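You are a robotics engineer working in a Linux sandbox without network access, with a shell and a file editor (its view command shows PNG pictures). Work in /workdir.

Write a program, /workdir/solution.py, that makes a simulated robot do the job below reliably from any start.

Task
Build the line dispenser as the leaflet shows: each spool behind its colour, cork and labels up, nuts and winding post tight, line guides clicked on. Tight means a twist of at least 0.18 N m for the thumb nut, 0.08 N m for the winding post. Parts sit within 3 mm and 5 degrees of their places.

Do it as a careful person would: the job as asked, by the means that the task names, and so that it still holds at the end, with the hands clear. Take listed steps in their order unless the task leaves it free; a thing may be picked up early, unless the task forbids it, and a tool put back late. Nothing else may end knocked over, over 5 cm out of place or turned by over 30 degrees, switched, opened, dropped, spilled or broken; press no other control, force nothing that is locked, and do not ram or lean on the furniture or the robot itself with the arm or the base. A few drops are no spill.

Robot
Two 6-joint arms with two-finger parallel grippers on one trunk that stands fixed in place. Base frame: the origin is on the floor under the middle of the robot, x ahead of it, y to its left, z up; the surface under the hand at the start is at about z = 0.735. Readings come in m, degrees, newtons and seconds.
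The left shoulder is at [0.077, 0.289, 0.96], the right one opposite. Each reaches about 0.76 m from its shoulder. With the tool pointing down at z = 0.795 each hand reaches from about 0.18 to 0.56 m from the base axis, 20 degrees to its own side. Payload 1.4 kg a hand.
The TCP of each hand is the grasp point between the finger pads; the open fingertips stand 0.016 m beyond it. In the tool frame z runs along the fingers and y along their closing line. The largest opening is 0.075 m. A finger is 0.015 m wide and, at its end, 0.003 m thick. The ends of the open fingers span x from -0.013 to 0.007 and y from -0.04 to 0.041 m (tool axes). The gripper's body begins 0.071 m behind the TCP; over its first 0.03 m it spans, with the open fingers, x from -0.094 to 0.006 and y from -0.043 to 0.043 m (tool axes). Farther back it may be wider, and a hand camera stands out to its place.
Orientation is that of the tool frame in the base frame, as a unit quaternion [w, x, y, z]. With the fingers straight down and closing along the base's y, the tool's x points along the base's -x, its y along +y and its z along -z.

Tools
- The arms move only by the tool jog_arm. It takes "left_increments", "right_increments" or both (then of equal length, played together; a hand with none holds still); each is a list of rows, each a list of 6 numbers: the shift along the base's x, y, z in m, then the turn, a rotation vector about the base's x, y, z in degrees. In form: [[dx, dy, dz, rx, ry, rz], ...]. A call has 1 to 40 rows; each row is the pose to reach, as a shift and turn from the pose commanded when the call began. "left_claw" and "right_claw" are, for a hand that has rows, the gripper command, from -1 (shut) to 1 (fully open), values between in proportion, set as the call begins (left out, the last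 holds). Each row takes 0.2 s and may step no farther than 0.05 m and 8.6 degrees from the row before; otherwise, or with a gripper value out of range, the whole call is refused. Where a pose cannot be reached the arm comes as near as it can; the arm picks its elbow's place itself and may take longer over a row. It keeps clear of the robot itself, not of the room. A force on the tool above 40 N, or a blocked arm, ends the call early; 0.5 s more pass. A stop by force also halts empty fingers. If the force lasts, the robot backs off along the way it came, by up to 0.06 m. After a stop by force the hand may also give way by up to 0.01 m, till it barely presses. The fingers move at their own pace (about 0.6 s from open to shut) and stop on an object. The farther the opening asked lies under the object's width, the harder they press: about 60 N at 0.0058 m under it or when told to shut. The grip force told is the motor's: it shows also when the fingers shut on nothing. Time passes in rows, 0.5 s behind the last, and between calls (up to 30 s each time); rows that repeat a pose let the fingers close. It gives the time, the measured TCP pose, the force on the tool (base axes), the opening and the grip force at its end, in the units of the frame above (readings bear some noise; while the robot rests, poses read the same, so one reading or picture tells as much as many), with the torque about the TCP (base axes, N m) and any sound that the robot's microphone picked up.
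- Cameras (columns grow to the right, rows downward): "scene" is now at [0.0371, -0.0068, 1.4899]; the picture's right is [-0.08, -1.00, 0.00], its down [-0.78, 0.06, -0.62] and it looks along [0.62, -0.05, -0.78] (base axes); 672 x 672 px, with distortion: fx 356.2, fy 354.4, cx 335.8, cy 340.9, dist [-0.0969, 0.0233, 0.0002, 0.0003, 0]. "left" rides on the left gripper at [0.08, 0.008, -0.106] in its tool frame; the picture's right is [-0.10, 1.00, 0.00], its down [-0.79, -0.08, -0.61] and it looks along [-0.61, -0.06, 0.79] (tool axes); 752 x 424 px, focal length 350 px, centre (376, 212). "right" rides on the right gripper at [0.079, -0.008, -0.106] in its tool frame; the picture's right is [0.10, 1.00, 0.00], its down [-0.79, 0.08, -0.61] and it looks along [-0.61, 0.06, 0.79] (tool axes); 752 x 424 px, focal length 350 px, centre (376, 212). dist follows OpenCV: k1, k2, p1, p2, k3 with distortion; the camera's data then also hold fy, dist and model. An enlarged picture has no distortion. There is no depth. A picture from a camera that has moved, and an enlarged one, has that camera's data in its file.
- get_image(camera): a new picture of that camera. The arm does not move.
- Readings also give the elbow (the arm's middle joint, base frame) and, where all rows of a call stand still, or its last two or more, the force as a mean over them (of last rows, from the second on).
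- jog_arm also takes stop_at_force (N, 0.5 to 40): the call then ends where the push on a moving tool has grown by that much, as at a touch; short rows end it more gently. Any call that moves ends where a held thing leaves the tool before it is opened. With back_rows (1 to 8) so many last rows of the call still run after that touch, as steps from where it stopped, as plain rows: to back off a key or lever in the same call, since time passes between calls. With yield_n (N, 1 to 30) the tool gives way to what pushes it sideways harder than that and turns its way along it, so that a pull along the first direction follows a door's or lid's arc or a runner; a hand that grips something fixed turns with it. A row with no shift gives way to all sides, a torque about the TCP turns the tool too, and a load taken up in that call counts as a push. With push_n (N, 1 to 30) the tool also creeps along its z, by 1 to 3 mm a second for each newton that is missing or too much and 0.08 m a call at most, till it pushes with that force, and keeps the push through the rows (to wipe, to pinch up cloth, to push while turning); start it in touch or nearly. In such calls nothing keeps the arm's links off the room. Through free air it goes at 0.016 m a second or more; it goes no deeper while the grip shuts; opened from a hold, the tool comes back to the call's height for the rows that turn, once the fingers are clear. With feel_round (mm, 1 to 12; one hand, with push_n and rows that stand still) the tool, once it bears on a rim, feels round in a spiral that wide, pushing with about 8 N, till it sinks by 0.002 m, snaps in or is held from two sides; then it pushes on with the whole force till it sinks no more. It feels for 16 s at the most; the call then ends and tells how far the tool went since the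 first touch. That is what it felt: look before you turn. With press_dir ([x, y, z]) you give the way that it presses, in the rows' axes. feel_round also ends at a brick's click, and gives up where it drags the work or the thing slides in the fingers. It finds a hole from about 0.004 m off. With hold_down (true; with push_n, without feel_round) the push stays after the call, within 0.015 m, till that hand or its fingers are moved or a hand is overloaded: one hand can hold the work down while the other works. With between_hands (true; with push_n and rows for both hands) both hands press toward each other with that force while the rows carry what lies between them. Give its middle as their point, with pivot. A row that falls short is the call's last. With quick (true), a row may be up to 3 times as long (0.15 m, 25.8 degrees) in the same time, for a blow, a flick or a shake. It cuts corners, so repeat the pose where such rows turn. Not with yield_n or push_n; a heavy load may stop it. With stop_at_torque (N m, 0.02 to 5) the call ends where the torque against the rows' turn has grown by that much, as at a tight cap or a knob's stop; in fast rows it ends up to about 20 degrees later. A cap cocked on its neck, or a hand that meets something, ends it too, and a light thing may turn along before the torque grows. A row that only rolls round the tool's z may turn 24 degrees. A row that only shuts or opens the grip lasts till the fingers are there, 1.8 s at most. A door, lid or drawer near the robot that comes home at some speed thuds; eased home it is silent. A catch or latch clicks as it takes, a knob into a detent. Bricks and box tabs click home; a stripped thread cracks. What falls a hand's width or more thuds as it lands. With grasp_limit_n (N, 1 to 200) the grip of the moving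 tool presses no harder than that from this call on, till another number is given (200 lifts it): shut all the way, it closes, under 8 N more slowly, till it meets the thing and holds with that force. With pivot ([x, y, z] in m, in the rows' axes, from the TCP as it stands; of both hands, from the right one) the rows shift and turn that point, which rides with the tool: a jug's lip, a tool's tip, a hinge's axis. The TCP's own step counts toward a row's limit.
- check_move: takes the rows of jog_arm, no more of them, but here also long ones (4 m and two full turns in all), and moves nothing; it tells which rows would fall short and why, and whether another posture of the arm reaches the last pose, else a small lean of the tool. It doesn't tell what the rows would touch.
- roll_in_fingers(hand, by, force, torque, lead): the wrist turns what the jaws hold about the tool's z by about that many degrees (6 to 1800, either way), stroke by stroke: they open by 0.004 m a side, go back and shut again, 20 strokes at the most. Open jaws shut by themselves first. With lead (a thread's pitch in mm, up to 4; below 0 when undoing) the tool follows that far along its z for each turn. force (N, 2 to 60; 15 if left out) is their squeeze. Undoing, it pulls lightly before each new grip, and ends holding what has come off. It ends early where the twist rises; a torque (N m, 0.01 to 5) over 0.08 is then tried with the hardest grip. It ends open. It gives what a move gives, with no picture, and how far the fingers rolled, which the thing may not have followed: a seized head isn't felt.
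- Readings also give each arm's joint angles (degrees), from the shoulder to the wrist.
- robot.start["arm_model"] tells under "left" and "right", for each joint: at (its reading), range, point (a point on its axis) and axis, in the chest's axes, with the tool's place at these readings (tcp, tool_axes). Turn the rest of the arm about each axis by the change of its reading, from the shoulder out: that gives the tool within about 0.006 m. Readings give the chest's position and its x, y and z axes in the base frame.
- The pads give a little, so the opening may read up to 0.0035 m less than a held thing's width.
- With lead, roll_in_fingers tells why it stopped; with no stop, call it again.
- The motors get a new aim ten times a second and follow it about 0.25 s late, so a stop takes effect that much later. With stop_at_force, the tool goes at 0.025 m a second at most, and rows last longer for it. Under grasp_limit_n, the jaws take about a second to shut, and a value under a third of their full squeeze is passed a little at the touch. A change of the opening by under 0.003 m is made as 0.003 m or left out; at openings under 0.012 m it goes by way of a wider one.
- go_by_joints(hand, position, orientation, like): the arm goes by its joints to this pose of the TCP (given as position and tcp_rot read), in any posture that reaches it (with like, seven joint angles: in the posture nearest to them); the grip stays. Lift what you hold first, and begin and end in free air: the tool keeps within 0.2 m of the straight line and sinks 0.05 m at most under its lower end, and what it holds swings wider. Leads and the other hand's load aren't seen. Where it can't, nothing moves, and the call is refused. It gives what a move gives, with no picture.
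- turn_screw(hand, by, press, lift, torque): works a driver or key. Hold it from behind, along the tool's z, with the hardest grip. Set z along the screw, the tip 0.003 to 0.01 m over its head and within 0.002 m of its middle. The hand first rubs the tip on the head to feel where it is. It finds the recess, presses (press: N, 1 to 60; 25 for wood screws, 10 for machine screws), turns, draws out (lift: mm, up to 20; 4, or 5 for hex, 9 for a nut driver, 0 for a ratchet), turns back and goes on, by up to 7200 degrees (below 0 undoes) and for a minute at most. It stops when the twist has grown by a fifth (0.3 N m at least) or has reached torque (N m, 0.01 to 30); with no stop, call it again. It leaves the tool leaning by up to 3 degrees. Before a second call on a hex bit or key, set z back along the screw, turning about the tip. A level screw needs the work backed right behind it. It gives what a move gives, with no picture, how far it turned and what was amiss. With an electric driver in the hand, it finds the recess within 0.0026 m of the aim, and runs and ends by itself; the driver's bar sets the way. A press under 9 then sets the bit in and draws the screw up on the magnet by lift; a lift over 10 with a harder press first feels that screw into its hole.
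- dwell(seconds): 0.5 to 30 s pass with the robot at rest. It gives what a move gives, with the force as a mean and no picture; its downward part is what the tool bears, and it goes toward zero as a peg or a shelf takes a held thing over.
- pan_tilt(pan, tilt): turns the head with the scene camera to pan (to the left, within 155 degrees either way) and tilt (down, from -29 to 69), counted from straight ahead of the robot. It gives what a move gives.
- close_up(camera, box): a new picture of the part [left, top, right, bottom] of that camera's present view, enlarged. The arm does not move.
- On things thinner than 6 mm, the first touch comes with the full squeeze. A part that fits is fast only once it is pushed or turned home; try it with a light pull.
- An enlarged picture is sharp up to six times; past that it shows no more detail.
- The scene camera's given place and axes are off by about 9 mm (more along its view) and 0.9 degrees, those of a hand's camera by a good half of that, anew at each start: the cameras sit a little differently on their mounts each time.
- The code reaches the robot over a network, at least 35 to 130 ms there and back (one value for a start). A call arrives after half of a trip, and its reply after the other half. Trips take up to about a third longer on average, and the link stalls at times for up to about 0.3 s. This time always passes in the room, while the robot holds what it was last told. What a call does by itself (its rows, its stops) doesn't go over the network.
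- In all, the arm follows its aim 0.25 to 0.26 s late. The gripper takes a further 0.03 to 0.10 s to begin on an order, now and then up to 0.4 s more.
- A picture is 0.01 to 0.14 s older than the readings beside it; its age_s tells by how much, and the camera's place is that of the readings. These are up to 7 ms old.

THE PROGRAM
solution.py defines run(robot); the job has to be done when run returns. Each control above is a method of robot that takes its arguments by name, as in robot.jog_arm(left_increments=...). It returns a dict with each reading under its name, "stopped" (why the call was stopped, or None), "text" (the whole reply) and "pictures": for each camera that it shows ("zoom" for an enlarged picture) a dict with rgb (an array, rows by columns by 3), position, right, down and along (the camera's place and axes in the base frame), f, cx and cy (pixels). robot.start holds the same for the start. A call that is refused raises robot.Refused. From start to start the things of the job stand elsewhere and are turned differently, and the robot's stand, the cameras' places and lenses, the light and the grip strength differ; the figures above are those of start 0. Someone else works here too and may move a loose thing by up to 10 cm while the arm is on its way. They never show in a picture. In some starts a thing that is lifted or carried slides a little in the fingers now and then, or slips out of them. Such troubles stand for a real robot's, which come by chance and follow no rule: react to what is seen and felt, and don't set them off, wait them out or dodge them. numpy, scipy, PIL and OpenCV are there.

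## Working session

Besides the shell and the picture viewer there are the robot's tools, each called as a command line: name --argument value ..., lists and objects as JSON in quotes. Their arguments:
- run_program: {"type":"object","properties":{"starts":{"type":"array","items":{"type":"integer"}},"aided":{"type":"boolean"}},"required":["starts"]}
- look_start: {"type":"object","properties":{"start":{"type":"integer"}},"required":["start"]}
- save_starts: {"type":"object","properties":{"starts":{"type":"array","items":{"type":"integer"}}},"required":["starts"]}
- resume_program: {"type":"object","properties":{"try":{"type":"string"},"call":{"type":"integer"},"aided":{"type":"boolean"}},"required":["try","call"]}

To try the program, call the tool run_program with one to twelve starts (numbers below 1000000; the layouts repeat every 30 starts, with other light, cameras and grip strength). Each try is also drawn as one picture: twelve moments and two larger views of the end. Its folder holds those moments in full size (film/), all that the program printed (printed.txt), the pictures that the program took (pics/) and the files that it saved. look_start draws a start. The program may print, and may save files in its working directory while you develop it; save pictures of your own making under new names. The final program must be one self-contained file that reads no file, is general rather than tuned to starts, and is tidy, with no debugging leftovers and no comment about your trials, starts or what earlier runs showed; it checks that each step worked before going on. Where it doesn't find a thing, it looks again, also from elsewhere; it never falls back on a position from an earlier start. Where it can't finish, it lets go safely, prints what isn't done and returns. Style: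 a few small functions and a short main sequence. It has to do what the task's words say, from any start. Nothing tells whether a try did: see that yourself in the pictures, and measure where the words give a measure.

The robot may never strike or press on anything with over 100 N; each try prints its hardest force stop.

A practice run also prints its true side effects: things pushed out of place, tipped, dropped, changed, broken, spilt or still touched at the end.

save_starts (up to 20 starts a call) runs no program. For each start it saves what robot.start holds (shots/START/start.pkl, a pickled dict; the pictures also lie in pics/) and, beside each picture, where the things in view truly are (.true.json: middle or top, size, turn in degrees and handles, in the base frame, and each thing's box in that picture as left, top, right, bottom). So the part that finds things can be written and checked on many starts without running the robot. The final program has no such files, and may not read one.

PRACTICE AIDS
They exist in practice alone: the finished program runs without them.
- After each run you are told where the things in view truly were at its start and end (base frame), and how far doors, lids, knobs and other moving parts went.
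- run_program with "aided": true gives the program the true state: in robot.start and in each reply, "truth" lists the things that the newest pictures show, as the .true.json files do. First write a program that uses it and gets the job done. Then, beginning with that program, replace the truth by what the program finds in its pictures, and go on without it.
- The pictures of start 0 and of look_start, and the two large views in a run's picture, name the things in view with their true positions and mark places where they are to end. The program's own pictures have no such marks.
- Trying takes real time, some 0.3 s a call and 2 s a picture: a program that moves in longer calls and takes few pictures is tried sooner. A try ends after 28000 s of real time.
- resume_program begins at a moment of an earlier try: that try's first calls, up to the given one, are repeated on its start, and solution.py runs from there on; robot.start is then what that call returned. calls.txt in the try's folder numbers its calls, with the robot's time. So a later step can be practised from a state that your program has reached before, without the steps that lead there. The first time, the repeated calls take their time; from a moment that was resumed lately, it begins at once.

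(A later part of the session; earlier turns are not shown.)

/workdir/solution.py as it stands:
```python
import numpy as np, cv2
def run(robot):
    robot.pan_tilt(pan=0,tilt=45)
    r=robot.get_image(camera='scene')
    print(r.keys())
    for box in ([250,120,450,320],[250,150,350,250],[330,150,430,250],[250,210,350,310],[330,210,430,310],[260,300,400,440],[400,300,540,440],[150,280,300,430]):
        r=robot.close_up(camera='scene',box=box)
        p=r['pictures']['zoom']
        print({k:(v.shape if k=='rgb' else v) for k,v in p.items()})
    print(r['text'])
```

View /workdir/pics/a.png

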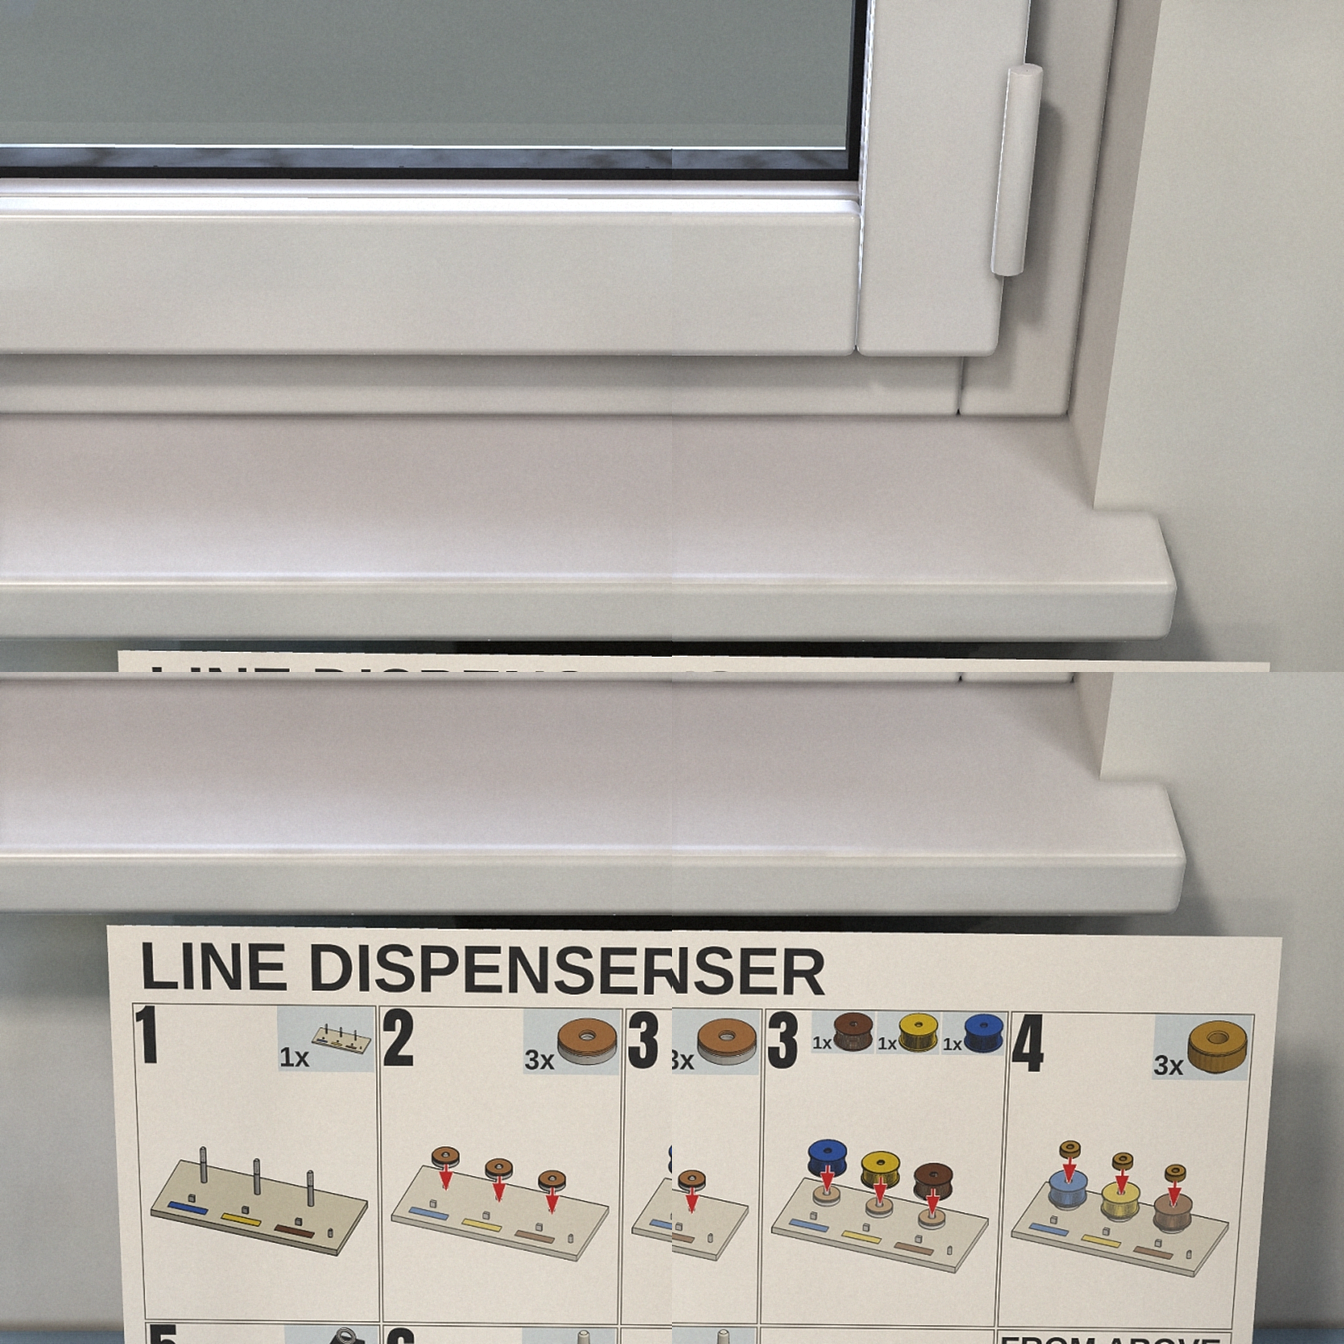

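View /workdir/pics/b.png

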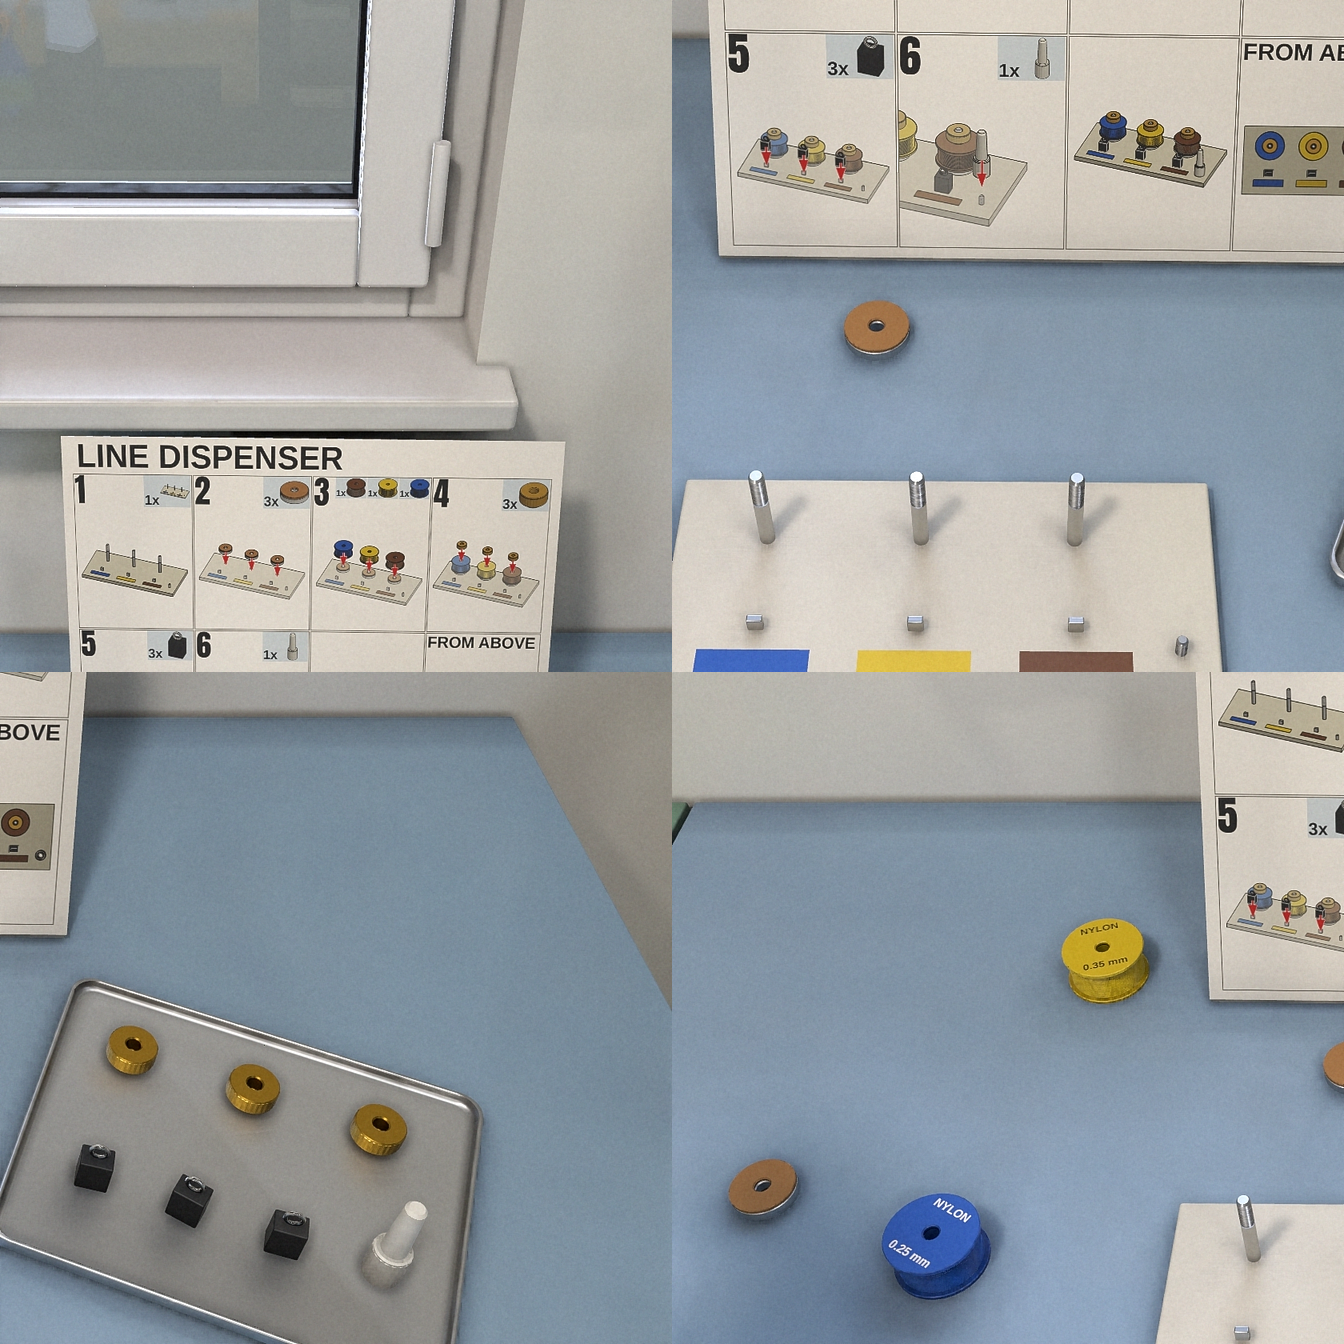

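```bash
cd /workdir; python3 -c "
import cv2, numpy as np, pickle, json
ims=[]
for s in range(12,30):
    d=pickle.load(open(f'shots/{s}/start.pkl','rb'))
    T=json.load(open(f'shots/{s}/pics/000_scene.true.json'))['things']
    b=[t['box'] for t in T if t['name']=='dispenser base' and 'box' in t]
    cy=(b[0][1]+b[0][3])//2 if b else 330
    im=d['pictures']['scene']['rgb'][cy-120:cy+100,110:560,::-1].copy()
    cv2.putText(im,str(s),(5,25),0,1,(0,0,255),2)
    ims.append(im)
cv2.imwrite(f'pics/a.png',np.vstack([np.hstack(ims[i:i+3]) for i in range(0,18,3)]))
"
```

```text
(no output)
```

View /workdir/pics/a.png

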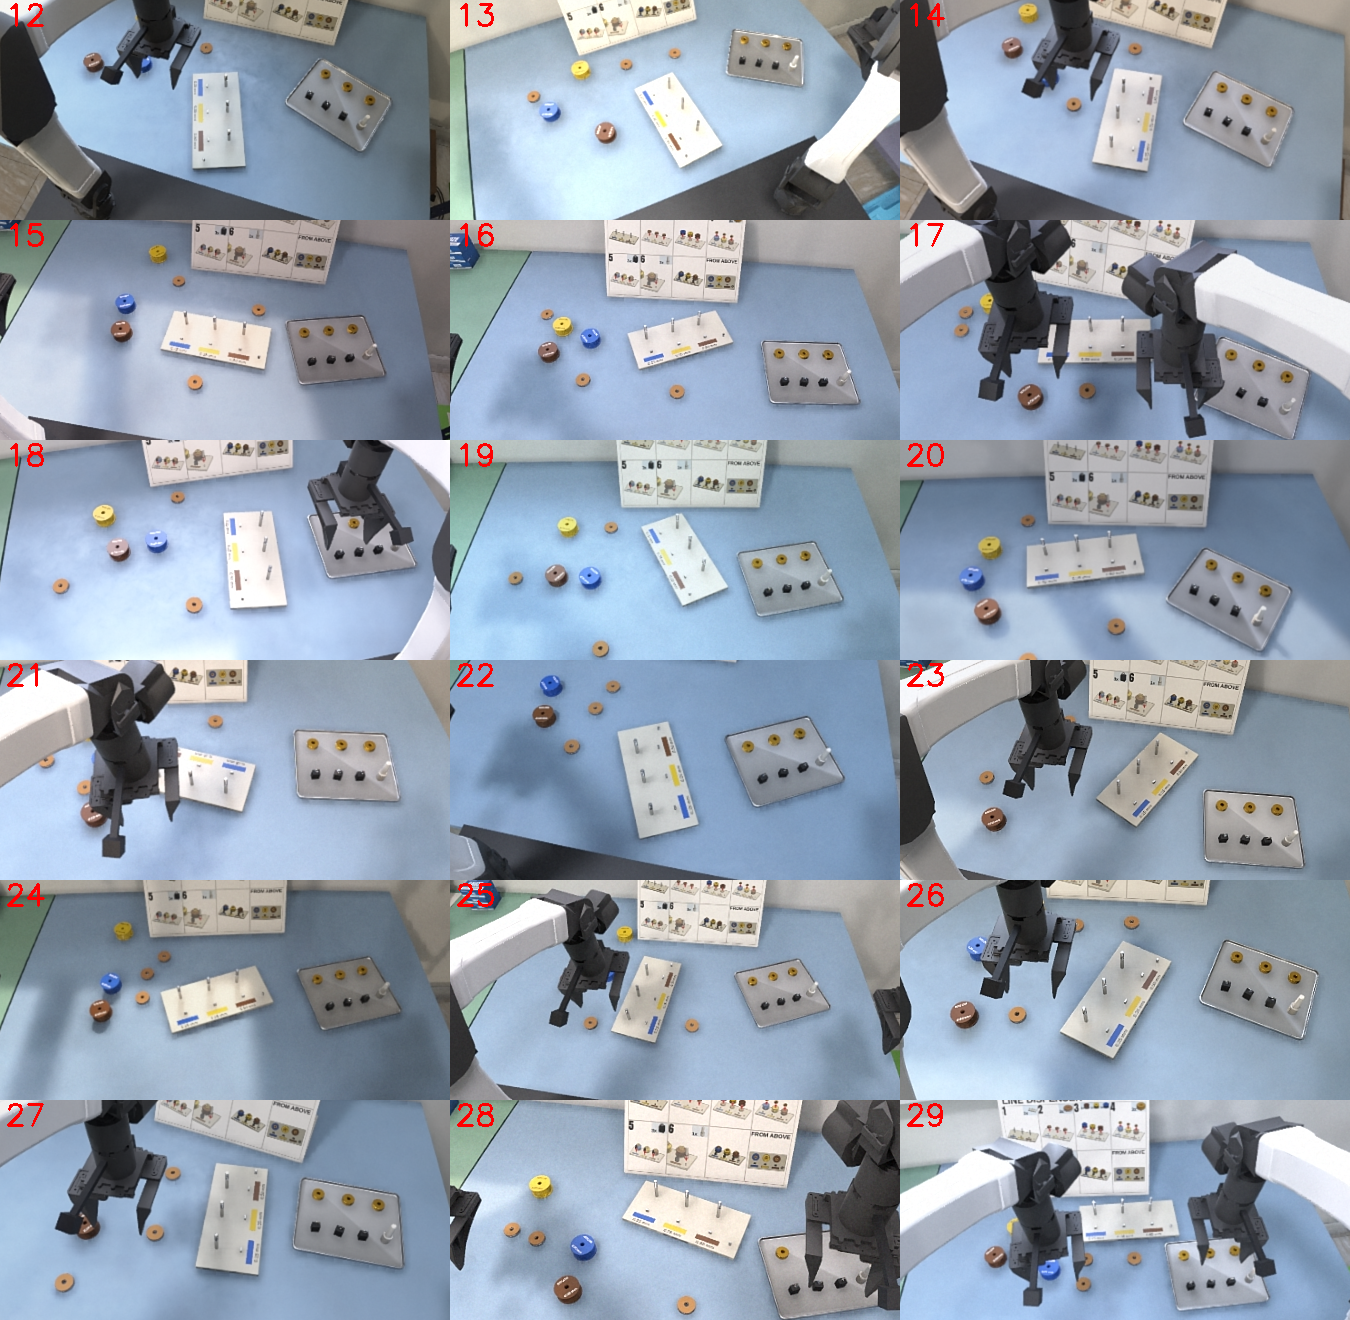

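View /workdir/runs/003_start10/film.png

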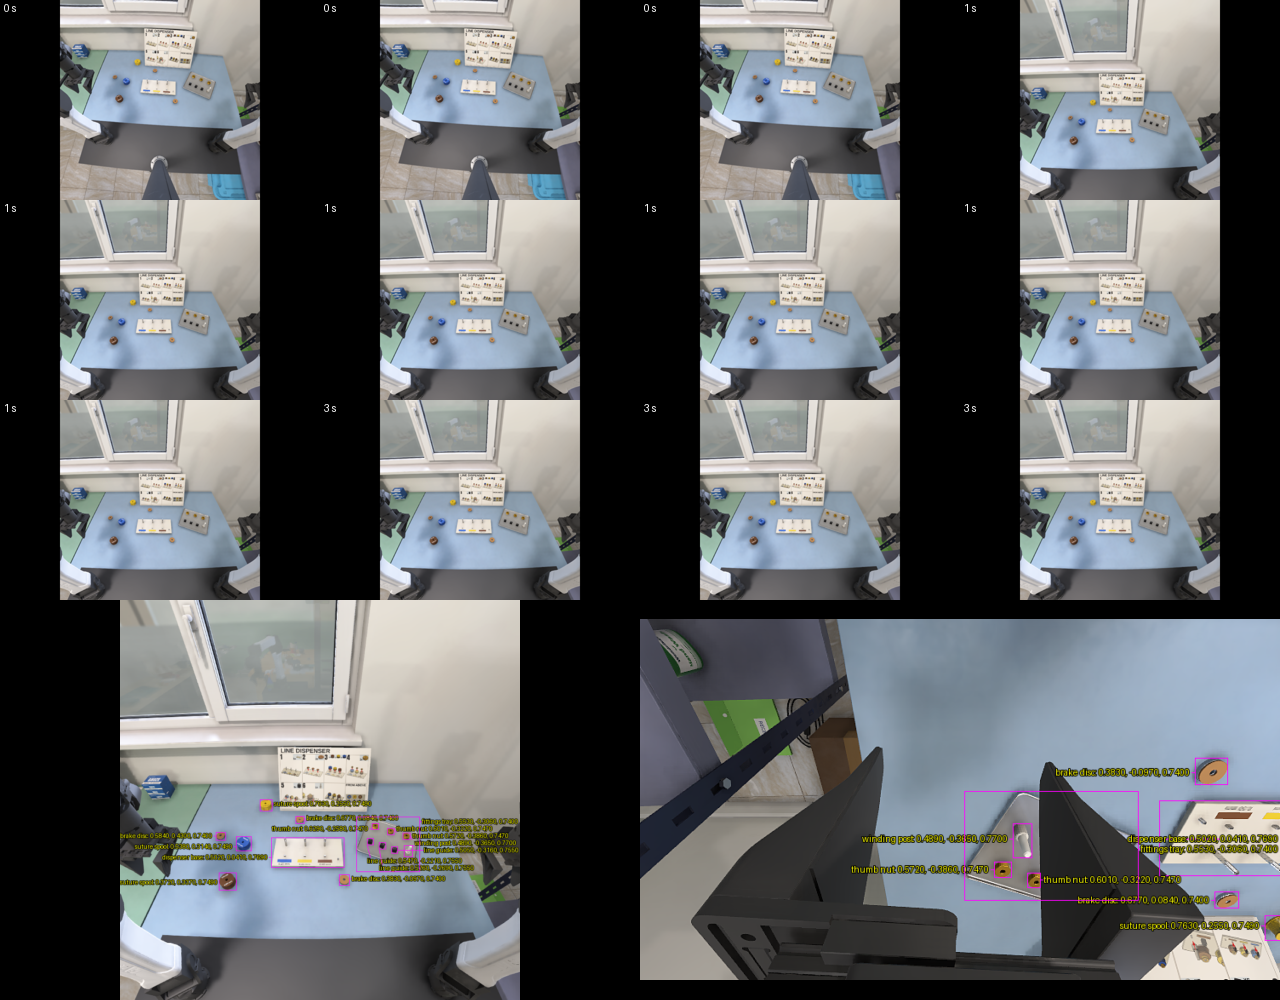

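```bash
mkdir -p /workdir/dev && cd /workdir/dev && cat > rec.py <<'E'

# ---- development recorder ----
import pickle as _pk, time as _tm
class Rec:
    def __init__(s, robot, verbose=False):
        s.r=robot; s.start=robot.start; s.Refused=robot.Refused; s.log=[]; s.verbose=verbose; s.tag=''
        s.log.append(('start',{},s.strip(robot.start),''))
    def strip(s,res):
        d={k:v for k,v in res.items() if k!='pictures'}
        d['pictures']={c:{k:v for k,v in p.items() if k!='rgb'} for c,p in (res.get('pictures') or {}).items()}
        return d
    def __getattr__(s,name):
        f=getattr(s.r,name)
        def g(**kw):
            try: res=f(**kw)
            except s.Refused as e:
                s.log.append((name,kw,{'refused':str(e)},s.tag)); raise
            s.log.append((name,kw,s.strip(res),s.tag))
            if s.verbose: print('##',len(s.log)-1,name,res['text'])
            return res
        return g
    def save(s):
        _pk.dump(s.log,open('log.pkl','wb'))
E
cat > base0.py <<'E'
import numpy as np, cv2
from scipy.spatial.transform import Rotation as Rot
np.set_printoptions(precision=4, suppress=True, linewidth=160)
DOWN=np.diag([-1.,1,-1])
def rot(v): return Rot.from_rotvec(np.asarray(v,float),degrees=True).as_matrix()
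def rvec(R): return Rot.from_matrix(R).as_rotvec(degrees=True)
def quat(q): return Rot.from_quat([q[1],q[2],q[3],q[0]]).as_matrix()
class Arm:
    def __init__(s,robot,side):
        s.robot=robot; s.side=side; s.take(robot.start)
        s.sh=np.array([0.06,0.3 if side=='left' else -0.3])
    def take(s,r):
        s.last=r
        s.p=np.array(r[s.side+'_position']); s.R=quat(r[s.side+'_tcp_rot']); s.q=np.array(r[s.side+'_joint angles'])
        s.F=np.array(r[s.side+'_wrist_force']); s.Tq=np.array(r[s.side+'_wrist_torque']); s.w=r[s.side+'_width']
        return r
    def rows(s,rows,claw=None,**kw):
        kw[s.side+'_increments']=[[float(v) for v in r] for r in rows]
        if claw is not None: kw[s.side+'_claw']=float(claw)
        return s.take(s.robot.jog_arm(**kw))
    def shift(s,d,w=(0,0,0),step=0.03,hold=0,**kw):
        d=np.asarray(d,float); w=np.asarray(w,float)
        n=int(max(1,np.ceil(np.linalg.norm(d)/step),np.ceil(np.linalg.norm(w)/7)))
        return s.rows([np.r_[d,w]*min(1,(i+1)/n) for i in range(n+hold)],**kw)
    def goto(s,p,R,n=1,**kw):
        for i in range(n):
            r=s.shift(np.array(p)-s.p,rvec(R@s.R.T),**kw)
        return r
    def ori(s,p,roll=0,tilt=0):
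        az=np.degrees(np.arctan2(p[1]-s.sh[1],p[0]-s.sh[0]))
        return rot([0,0,az])@rot([0,-tilt,0])@rot([0,0,roll])@DOWN
E
cat > e1.py <<'E'
def run(robot):
    robot=Rec(robot)
    try: main(robot)
    finally: robot.save()
def main(robot):
    L=Arm(robot,'left'); Rr=Arm(robot,'right')
    t=_tm.time()
    p=[0.42,0.1,0.93]
    r=L.goto(p,L.ori(p)); print(r.keys(), r['pictures'].keys(), r['text'], _tm.time()-t)
    for i in range(3):
        t=_tm.time()
        L.goto(p,L.ori(p)); print(L.p-p, rvec(L.R@L.ori(p).T),L.F,_tm.time()-t)
    t=_tm.time()
    r=robot.get_image(camera='left'); print(r['text'],_tm.time()-t, r['taken'])
    for p,roll,tilt in [([0.46,0.06,0.86],30,0),([0.46,0.06,0.83],0,0),([0.47,0.06,0.80],0,20),([0.50,0.04,0.86],30,15),([0.42,0.14,0.84],-40,0)]:
        L.goto(p,L.ori(p,roll,tilt),n=2); print(L.p-p, rvec(L.R@L.ori(p,roll,tilt).T),L.F,L.q)
        r=robot.get_image(camera='left')
    # small steps
    for ax in range(3):
        for sg in (1,-1):
            out=[]
            for i in range(8):
                p0=L.p.copy(); d=np.zeros(3); d[ax]=0.0015*sg
                L.shift(d); out.append(np.round((L.p-p0)*1000,1))
            print(ax,sg,' '.join(str(o) for o in out),L.F)
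    p=[0.46,-0.31,0.86]
    Rr.goto(p,Rr.ori(p),n=2); robot.get_image(camera='right')
    p=[0.50,-0.27,0.80]
    Rr.goto(p,Rr.ori(p),n=2); robot.get_image(camera='right')
    robot.close_up(camera='right',box=[276,100,476,300])
    Rr.shift([0,0,0],claw=-0.4); print(Rr.w); robot.get_image(camera='right')
    robot.close_up(camera='right',box=[276,100,476,300])
    robot.get_image(camera='scene')
    robot.close_up(camera='scene',box=[380,200,560,380])
    print(robot.check_move(right_increments=[[0.1,0,0,0,0,0]])['text'])
E
cat base0.py rec.py e1.py > ../solution.py
```

```text
(no output)
```

run_program --starts '[10]' --aided true

```text
start 10: the program ran to its end; ended at 66 s after 81 calls; force stops 0; side effects: none; picture: runs/004_start10/film.png
truly, at the start (base frame, m): dispenser base middle [0.502, 0.041, 0.769], turned -91.0 degrees; brake disc middle [0.677, 0.084, 0.74], turned 143.0 degrees; suture spool middle [0.538, 0.314, 0.749], turned -120.0 degrees; brake disc middle [0.383, -0.097, 0.74], turned 151.0 degrees; suture spool middle [0.763, 0.255, 0.749], turned -74.0 degrees; brake disc middle [0.584, 0.43, 0.74], turned 167.0 degrees; suture spool middle [0.372, 0.337, 0.749], turned -54.0 degrees; thumb nut middle [0.629, -0.258, 0.747], turned -24.0 degrees; line guide middle [0.547, -0.221, 0.755], turned -106.0 degrees; thumb nut middle [0.601, -0.322, 0.747], turned -24.0 degrees; line guide middle [0.526, -0.269, 0.755], turned -126.0 degrees; thumb nut middle [0.572, -0.386, 0.747], turned -24.0 degrees; line guide middle [0.505, -0.316, 0.755], turned -109.0 degrees; winding post middle [0.489, -0.365, 0.77], turned -24.0 degrees; fittings tray middle [0.553, -0.306, 0.74], turned -114.0 degrees
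truly, at the end (base frame, m): dispenser base middle [0.502, 0.041, 0.769], turned -91.0 degrees; brake disc middle [0.677, 0.084, 0.74], turned 143.0 degrees; suture spool middle [0.538, 0.314, 0.749], turned -120.0 degrees; brake disc middle [0.383, -0.097, 0.74], turned 151.0 degrees; suture spool middle [0.372, 0.337, 0.749], turned -54.0 degrees; thumb nut middle [0.629, -0.258, 0.747], turned -24.0 degrees; line guide middle [0.547, -0.221, 0.755], turned -106.0 degrees; line guide middle [0.526, -0.269, 0.755], turned -126.0 degrees; thumb nut middle [0.572, -0.386, 0.747], turned -24.0 degrees; line guide middle [0.505, -0.316, 0.755], turned -109.0 degrees; winding post middle [0.489, -0.365, 0.77], turned -24.0 degrees; fittings tray middle [0.553, -0.306, 0.74], turned -114.0 degrees; leaflet middle [0.828, -0.029, 0.868], turned -91.0 degrees
447, -0.4849, 1.0031]
right_tcp_rot: [-0.004, 0.004, 1.0, -0.004]
right_wrist_force: [0.7, 0.1, 0.5]
right_wrist_torque: [-0.02, 0.01, 0.0]
right_width: 0.075
right_grip_force: 0.1
right_joint angles: [-38.6, 5.1, 0.0, 94.1, 80.9, 90.7, -38.1]
right_elbow: [0.0939, -0.3269, 1.223]
left joints allow a turn about the tool's z of: [120.0, -120.0]
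chest position: [0.0003, -0.0001, 0.96]
chest axes: [[1.0, 0.0, 0.0], [0.0, 1.0, 0.0001], [0.0, -0.0001, 1.0]]
head pan, tilt: [4.1, 63.8] 0.8177075386047363
[-0.0013  0.0013  0.0012] [0.0328 0.5835 0.0925] [-6.4  4.5 -1.9] 0.20542240142822266
[-0.0018  0.0013  0.0018] [0.2547 0.526  0.0925] [-2.7  2.4 -0.5] 0.22002887725830078
[-0.0008  0.0007  0.0014] [ 0.3081  0.2753 -0.0184] [-1.6  1.9 -0.2] 0.22934198379516602
taken 0.8391103744506836 
[ 0.001  -0.0043 -0.0047] [0.3447 0.1117 0.7346] [ 4.2 -2.8  0.7] [28.9 64.   0.  35.3 81.  90.2 28.7]
[-0.0002  0.0018 -0.0017] [ 0.282   0.1596 -0.8326] [ 1.5 -0.3  0.5] [30.9 64.6  0.  40.2 75.5 90.2 -0.8]
[ 0.0041 -0.0045  0.0006] [-0.3696 -1.6762 -0.8592] [ 5.  -3.6 -0.7] [30.7 44.7  0.  84.4 29.4 90.3 -0.7]
[-0.0024  0.0026 -0.0028] [0.9524 0.9959 1.6615] [-6.9  3.1 -2.8] [28.1 54.8  0.  51.8 59.8 90.  29. ]
[0.0033 0.0008 0.0014] [ 0.3041 -0.5954 -1.4459] [ 5.  -3.4  0.7] [ 27.8  40.    0.   82.4  57.1  90.5 -37.6]
0 1 [ 0.   0.8 -1.2] [ 0.   0.8 -0.1] [0.  0.2 0. ] [ 2.5 -0.6  1.4] [ 1.8 -0.6  1.1] [ 2.6 -1.6  2.4] [ 1.9 -0.4  1.5] [ 1.7 -0.4  2.3] [-4.2  1.9 -0.9]
0 -1 [ 0.3 -0.2  0.3] [ 0.4 -0.4  0. ] [ 0.  -0.2  0.1] [-0.2 -0.2 -0.1] [-3.1  1.6 -2.2] [-2.1  0.6 -1.4] [-1.9  0.7 -2. ] [-2.7  0.7 -2.1] [ 3.9 -1.7 -1.2]
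1 1 [ 0.2  0.8 -0.5] [-0.3  0.6 -0.8] [-1.   0.9  0.3] [-0.5  0.5 -0.1] [0.  1.1 0. ] [-0.7  1.2 -0.1] [0.6 1.6 0.1] [0.3 1.4 0.1] [ 4.2 -2.9 -0.5]
1 -1 [0. 0. 0.] [ 0.1 -0.2 -0.1] [-0.3 -0.3  0.1] [-0.6 -0.6  0. ] [-0.2 -0.8  0.1] [-0.2 -0.3  0. ] [ 0.  -0.2  0. ] [0.1 0.1 0.1] [-1.9  1.9 -0.4]
2 1 [ 0.2 -1.2  0.5] [ 0.5 -0.6  1. ] [ 0.9 -0.4  1.5] [-0.5  0.4  0.3] [ 0.2 -0.4  1.5] [-0.6  0.4  0.4] [ 0.1 -0.1  1.6] [ 0.  -0.2  0.8] [-1.6  1.7 -2.2]
2 -1 [ 0.1 -0.1  0. ] [ 0.3 -0.2  0.1] [ 0.1 -0.1 -0.2] [ 0.1 -0.1  0. ] [ 0.1 -0.1  0. ] [ 1.  -0.6 -0.1] [ 0.7 -0.7 -0.4] [ 0.8 -0.4  0. ] [ 3.1 -0.6  1.1]
0.0223
right hand would fall short: row 1 (row 1: joint 4 at its end (1 is at the shoulder); short by 0.059 m and 0.0 degrees; no clear posture reaches the last pose from here; it does with the tool turned by [23.0, -20.0, 0.0] degrees about the base axes)
```

```bash
cd /workdir; head -12 runs/004_start10/printed.txt | cut -c1-700; ls runs/004_start10 runs/004_start10/pics | tr '\n' ' '; cat > dev/mont.py <<'E'
import sys,cv2,numpy as np
def mont(fs,cols=2,out='/workdir/pics/a.png',w=None):
    ims=[cv2.imread(f) if isinstance(f,str) else f for f in fs]
    if w: ims=[cv2.resize(i,(w,int(round(i.shape[0]*w/i.shape[1]))),interpolation=cv2.INTER_AREA) for i in ims]
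    for i,f in enumerate(fs):
        if isinstance(f,str): cv2.putText(ims[i],f.split('/')[-1][:-4],(4,16),0,0.55,(0,0,255),2)
    W=max(i.shape[1] for i in ims); rows=[]
    for k in range(0,len(ims),cols):
        row=ims[k:k+cols]; H=max(i.shape[0] for i in row)
        c=np.zeros((H,W*cols,3),np.uint8)
        for j,i in enumerate(row): c[:i.shape[0],j*W:j*W+i.shape[1]]=i
        rows.append(c)
    cv2.imwrite(out,np.vstack(rows))
if __name__=='__main__':
    mont(sys.argv[3:],int(sys.argv[1]),w=int(sys.argv[2]) or None)
E
python3 dev/mont.py 2 0 $(ls runs/004_start10/pics/*left.png | tail -6)
```

```text
dict_keys(['stopped', 'text', 'time', 'left_position', 'left_tcp_rot', 'left_wrist_force', 'left_wrist_torque', 'left_width', 'left_grip_force', 'left_joint angles', 'left_elbow', 'right_position', 'right_tcp_rot', 'right_wrist_force', 'right_wrist_torque', 'right_width', 'right_grip_force', 'right_joint angles', 'right_elbow', "left joints allow a turn about the tool's z of", 'chest position', 'chest axes', 'head pan, tilt', 'truth', 'pictures']) dict_keys([]) time: 3.2
left_position: [0.4226, 0.1004, 0.9327]
left_tcp_rot: [0.014, 0.253, 0.967, -0.008]
left_wrist_force: [-5.7, 2.3, -1.7]
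left_wrist_torque: [0.02, -0.02, -0.08]
left_width: 0.075
left_grip_force: 0.1
left_joint angles: [28.7, 42.7, 0.0, 56.4, 79.1, 89.5, -0.6]
left_elbow: [0.2349, 0.204, 1.1542]
right_position: [0.2447, -0.4849, 1.0031]
right_tcp_rot: [-0.004, 0.004, 1.0, -0.004]
right_wrist_force: [0.7, 0.1, 0.5]
runs/004_start10: calls.txt film film.png log.pkl pics printed.txt solution.py  runs/004_start10/pics: 000_left.json 000_left.png 000_right.json 000_right.png 000_scene.json 000_scene.png 006_left.json 006_left.png 009_left.json 009_left.png 013_left.json 013_left.png 016_left.json 016_left.png 019_left.json 019_left.png 023_left.json 023_left.png 081_right.json 081_right.png 085_right.json 085_right.png 086_zoom.json 086_zoom.png 088_right.json 088_right.png 089_zoom.json 089_zoom.png 090_scene.json 090_scene.png 091_zoom.json 091_zoom.png 
```

View /workdir/pics/a.png

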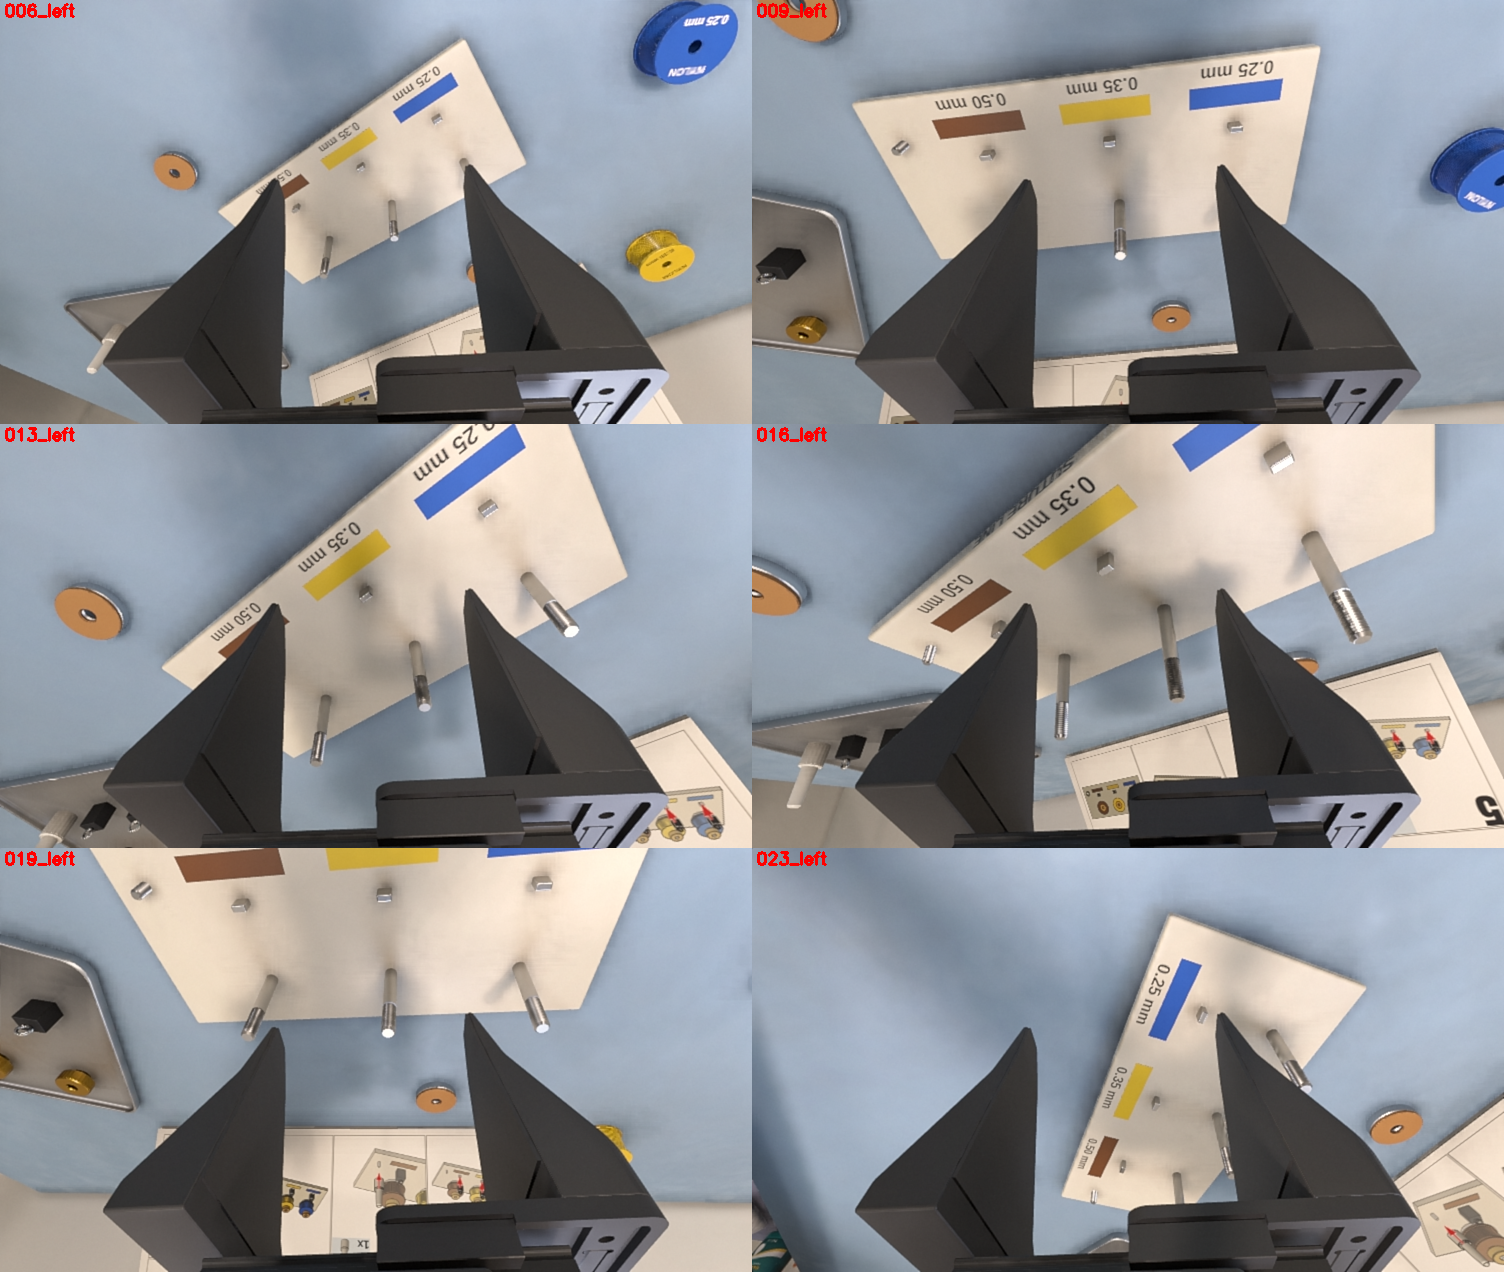

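```bash
cd /workdir; P=runs/004_start10/pics; python3 dev/mont.py 2 0 $P/081_right.png $P/088_right.png $P/089_zoom.png $P/091_zoom.png; cat $P/089_zoom.json $P/088_right.json; cat runs/004_start10/calls.txt | tail -12
```

```text
{"position": [0.4255, -0.2814, 0.906], "right": [-0.158, 0.9874, -0.0005], "down": [0.775, 0.1243, 0.6196], "along": [0.6119, 0.0975, -0.7849], "f": 741.5, "cx": 376.0, "cy": 237.4, "age_s": 0.049}{"position": [0.4255, -0.2814, 0.906], "right": [-0.158, 0.9874, -0.0005], "down": [0.775, 0.1243, 0.6196], "along": [0.612, 0.0975, -0.7849], "f": 349.8, "cx": 376.0, "cy": 212.0, "age_s": 0.02}70 62.2 s jog_arm
71 62.3 s get_image
72 63.5 s jog_arm
73 64.3 s jog_arm
74 64.4 s get_image
75 64.5 s close_up
76 65.8 s jog_arm
77 65.9 s get_image
78 66.0 s close_up
79 66.1 s get_image
80 66.2 s close_up
81 66.4 s check_move
```

View /workdir/pics/a.png

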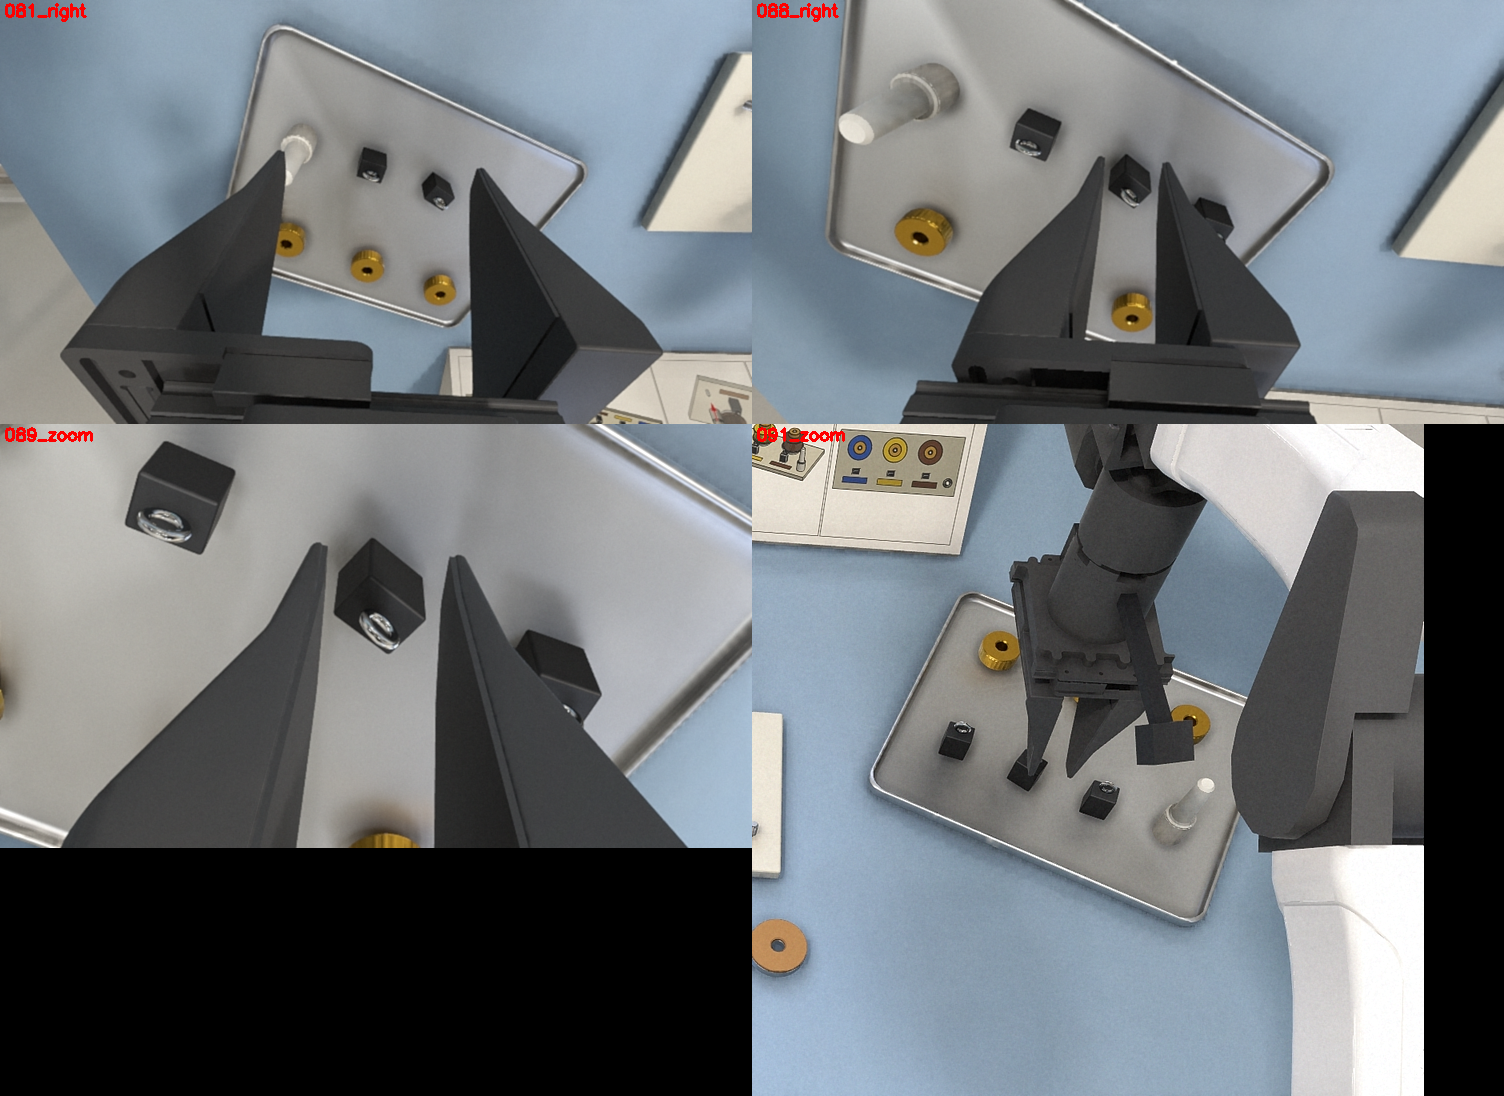

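```bash
cd /workdir/dev; cat > g1.py <<'E'
import cv2,json,numpy as np
np.set_printoptions(precision=4,suppress=True)
P='../runs/004_start10/pics/'
im=cv2.imread(P+'009_left.png'); j=json.load(open(P+'009_left.json'))
K=np.array([[j['f'],0,j['cx']-.5],[0,j['f'],j['cy']-.5],[0,0,1]])
# plate frame: x right (blue at -x), y away (spindles +y), z up, origin top centre
obj=np.array([[.14,-.065,0],[-.14,-.065,0],[-.14,.065,0],[.14,.065,0]])
px=np.array([[853-752,102],[1320-752,46],[1286.5-752,224],[940-752,259]],float)
ok,rv,tv=cv2.solvePnP(obj,px,K,None)
print(cv2.projectPoints(obj,rv,tv,K,None)[0].reshape(-1,2)-px)
R=cv2.Rodrigues(rv)[0]
s=5000
H=K@np.c_[R[:,0],R[:,1],tv]@np.array([[1/s,0,-.15],[0,-1/s,.075],[0,0,1]])
o=cv2.warpPerspective(im,H,(int(.3*s),int(.15*s)),flags=cv2.WARP_INVERSE_MAP|cv2.INTER_CUBIC)
for x in range(-140,141,10):
    u=int((x/1000+.15)*s); cv2.line(o,(u,0),(u,750),(0,0,255) if x%50==0 else (0,160,0),1); cv2.putText(o,str(x),(u+1,12),0,.4,(0,0,0))
for y in range(-70,71,10):
    v=int((.075-y/1000)*s); cv2.line(o,(0,v),(1500,v),(0,0,255) if y%50==0 else (0,160,0),1); cv2.putText(o,str(y),(0,v-2),0,.4,(0,0,0))
cv2.imwrite('../pics/a.png',o)
print(-R.T@tv.ravel())
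E
python3 g1.py
```

```text
[[-0.162  -0.3164]
 [ 0.0802 -0.2191]
 [-0.5118  0.3445]
 [ 0.6357  0.3796]]
[-0.0268 -0.1139  0.2175]
```

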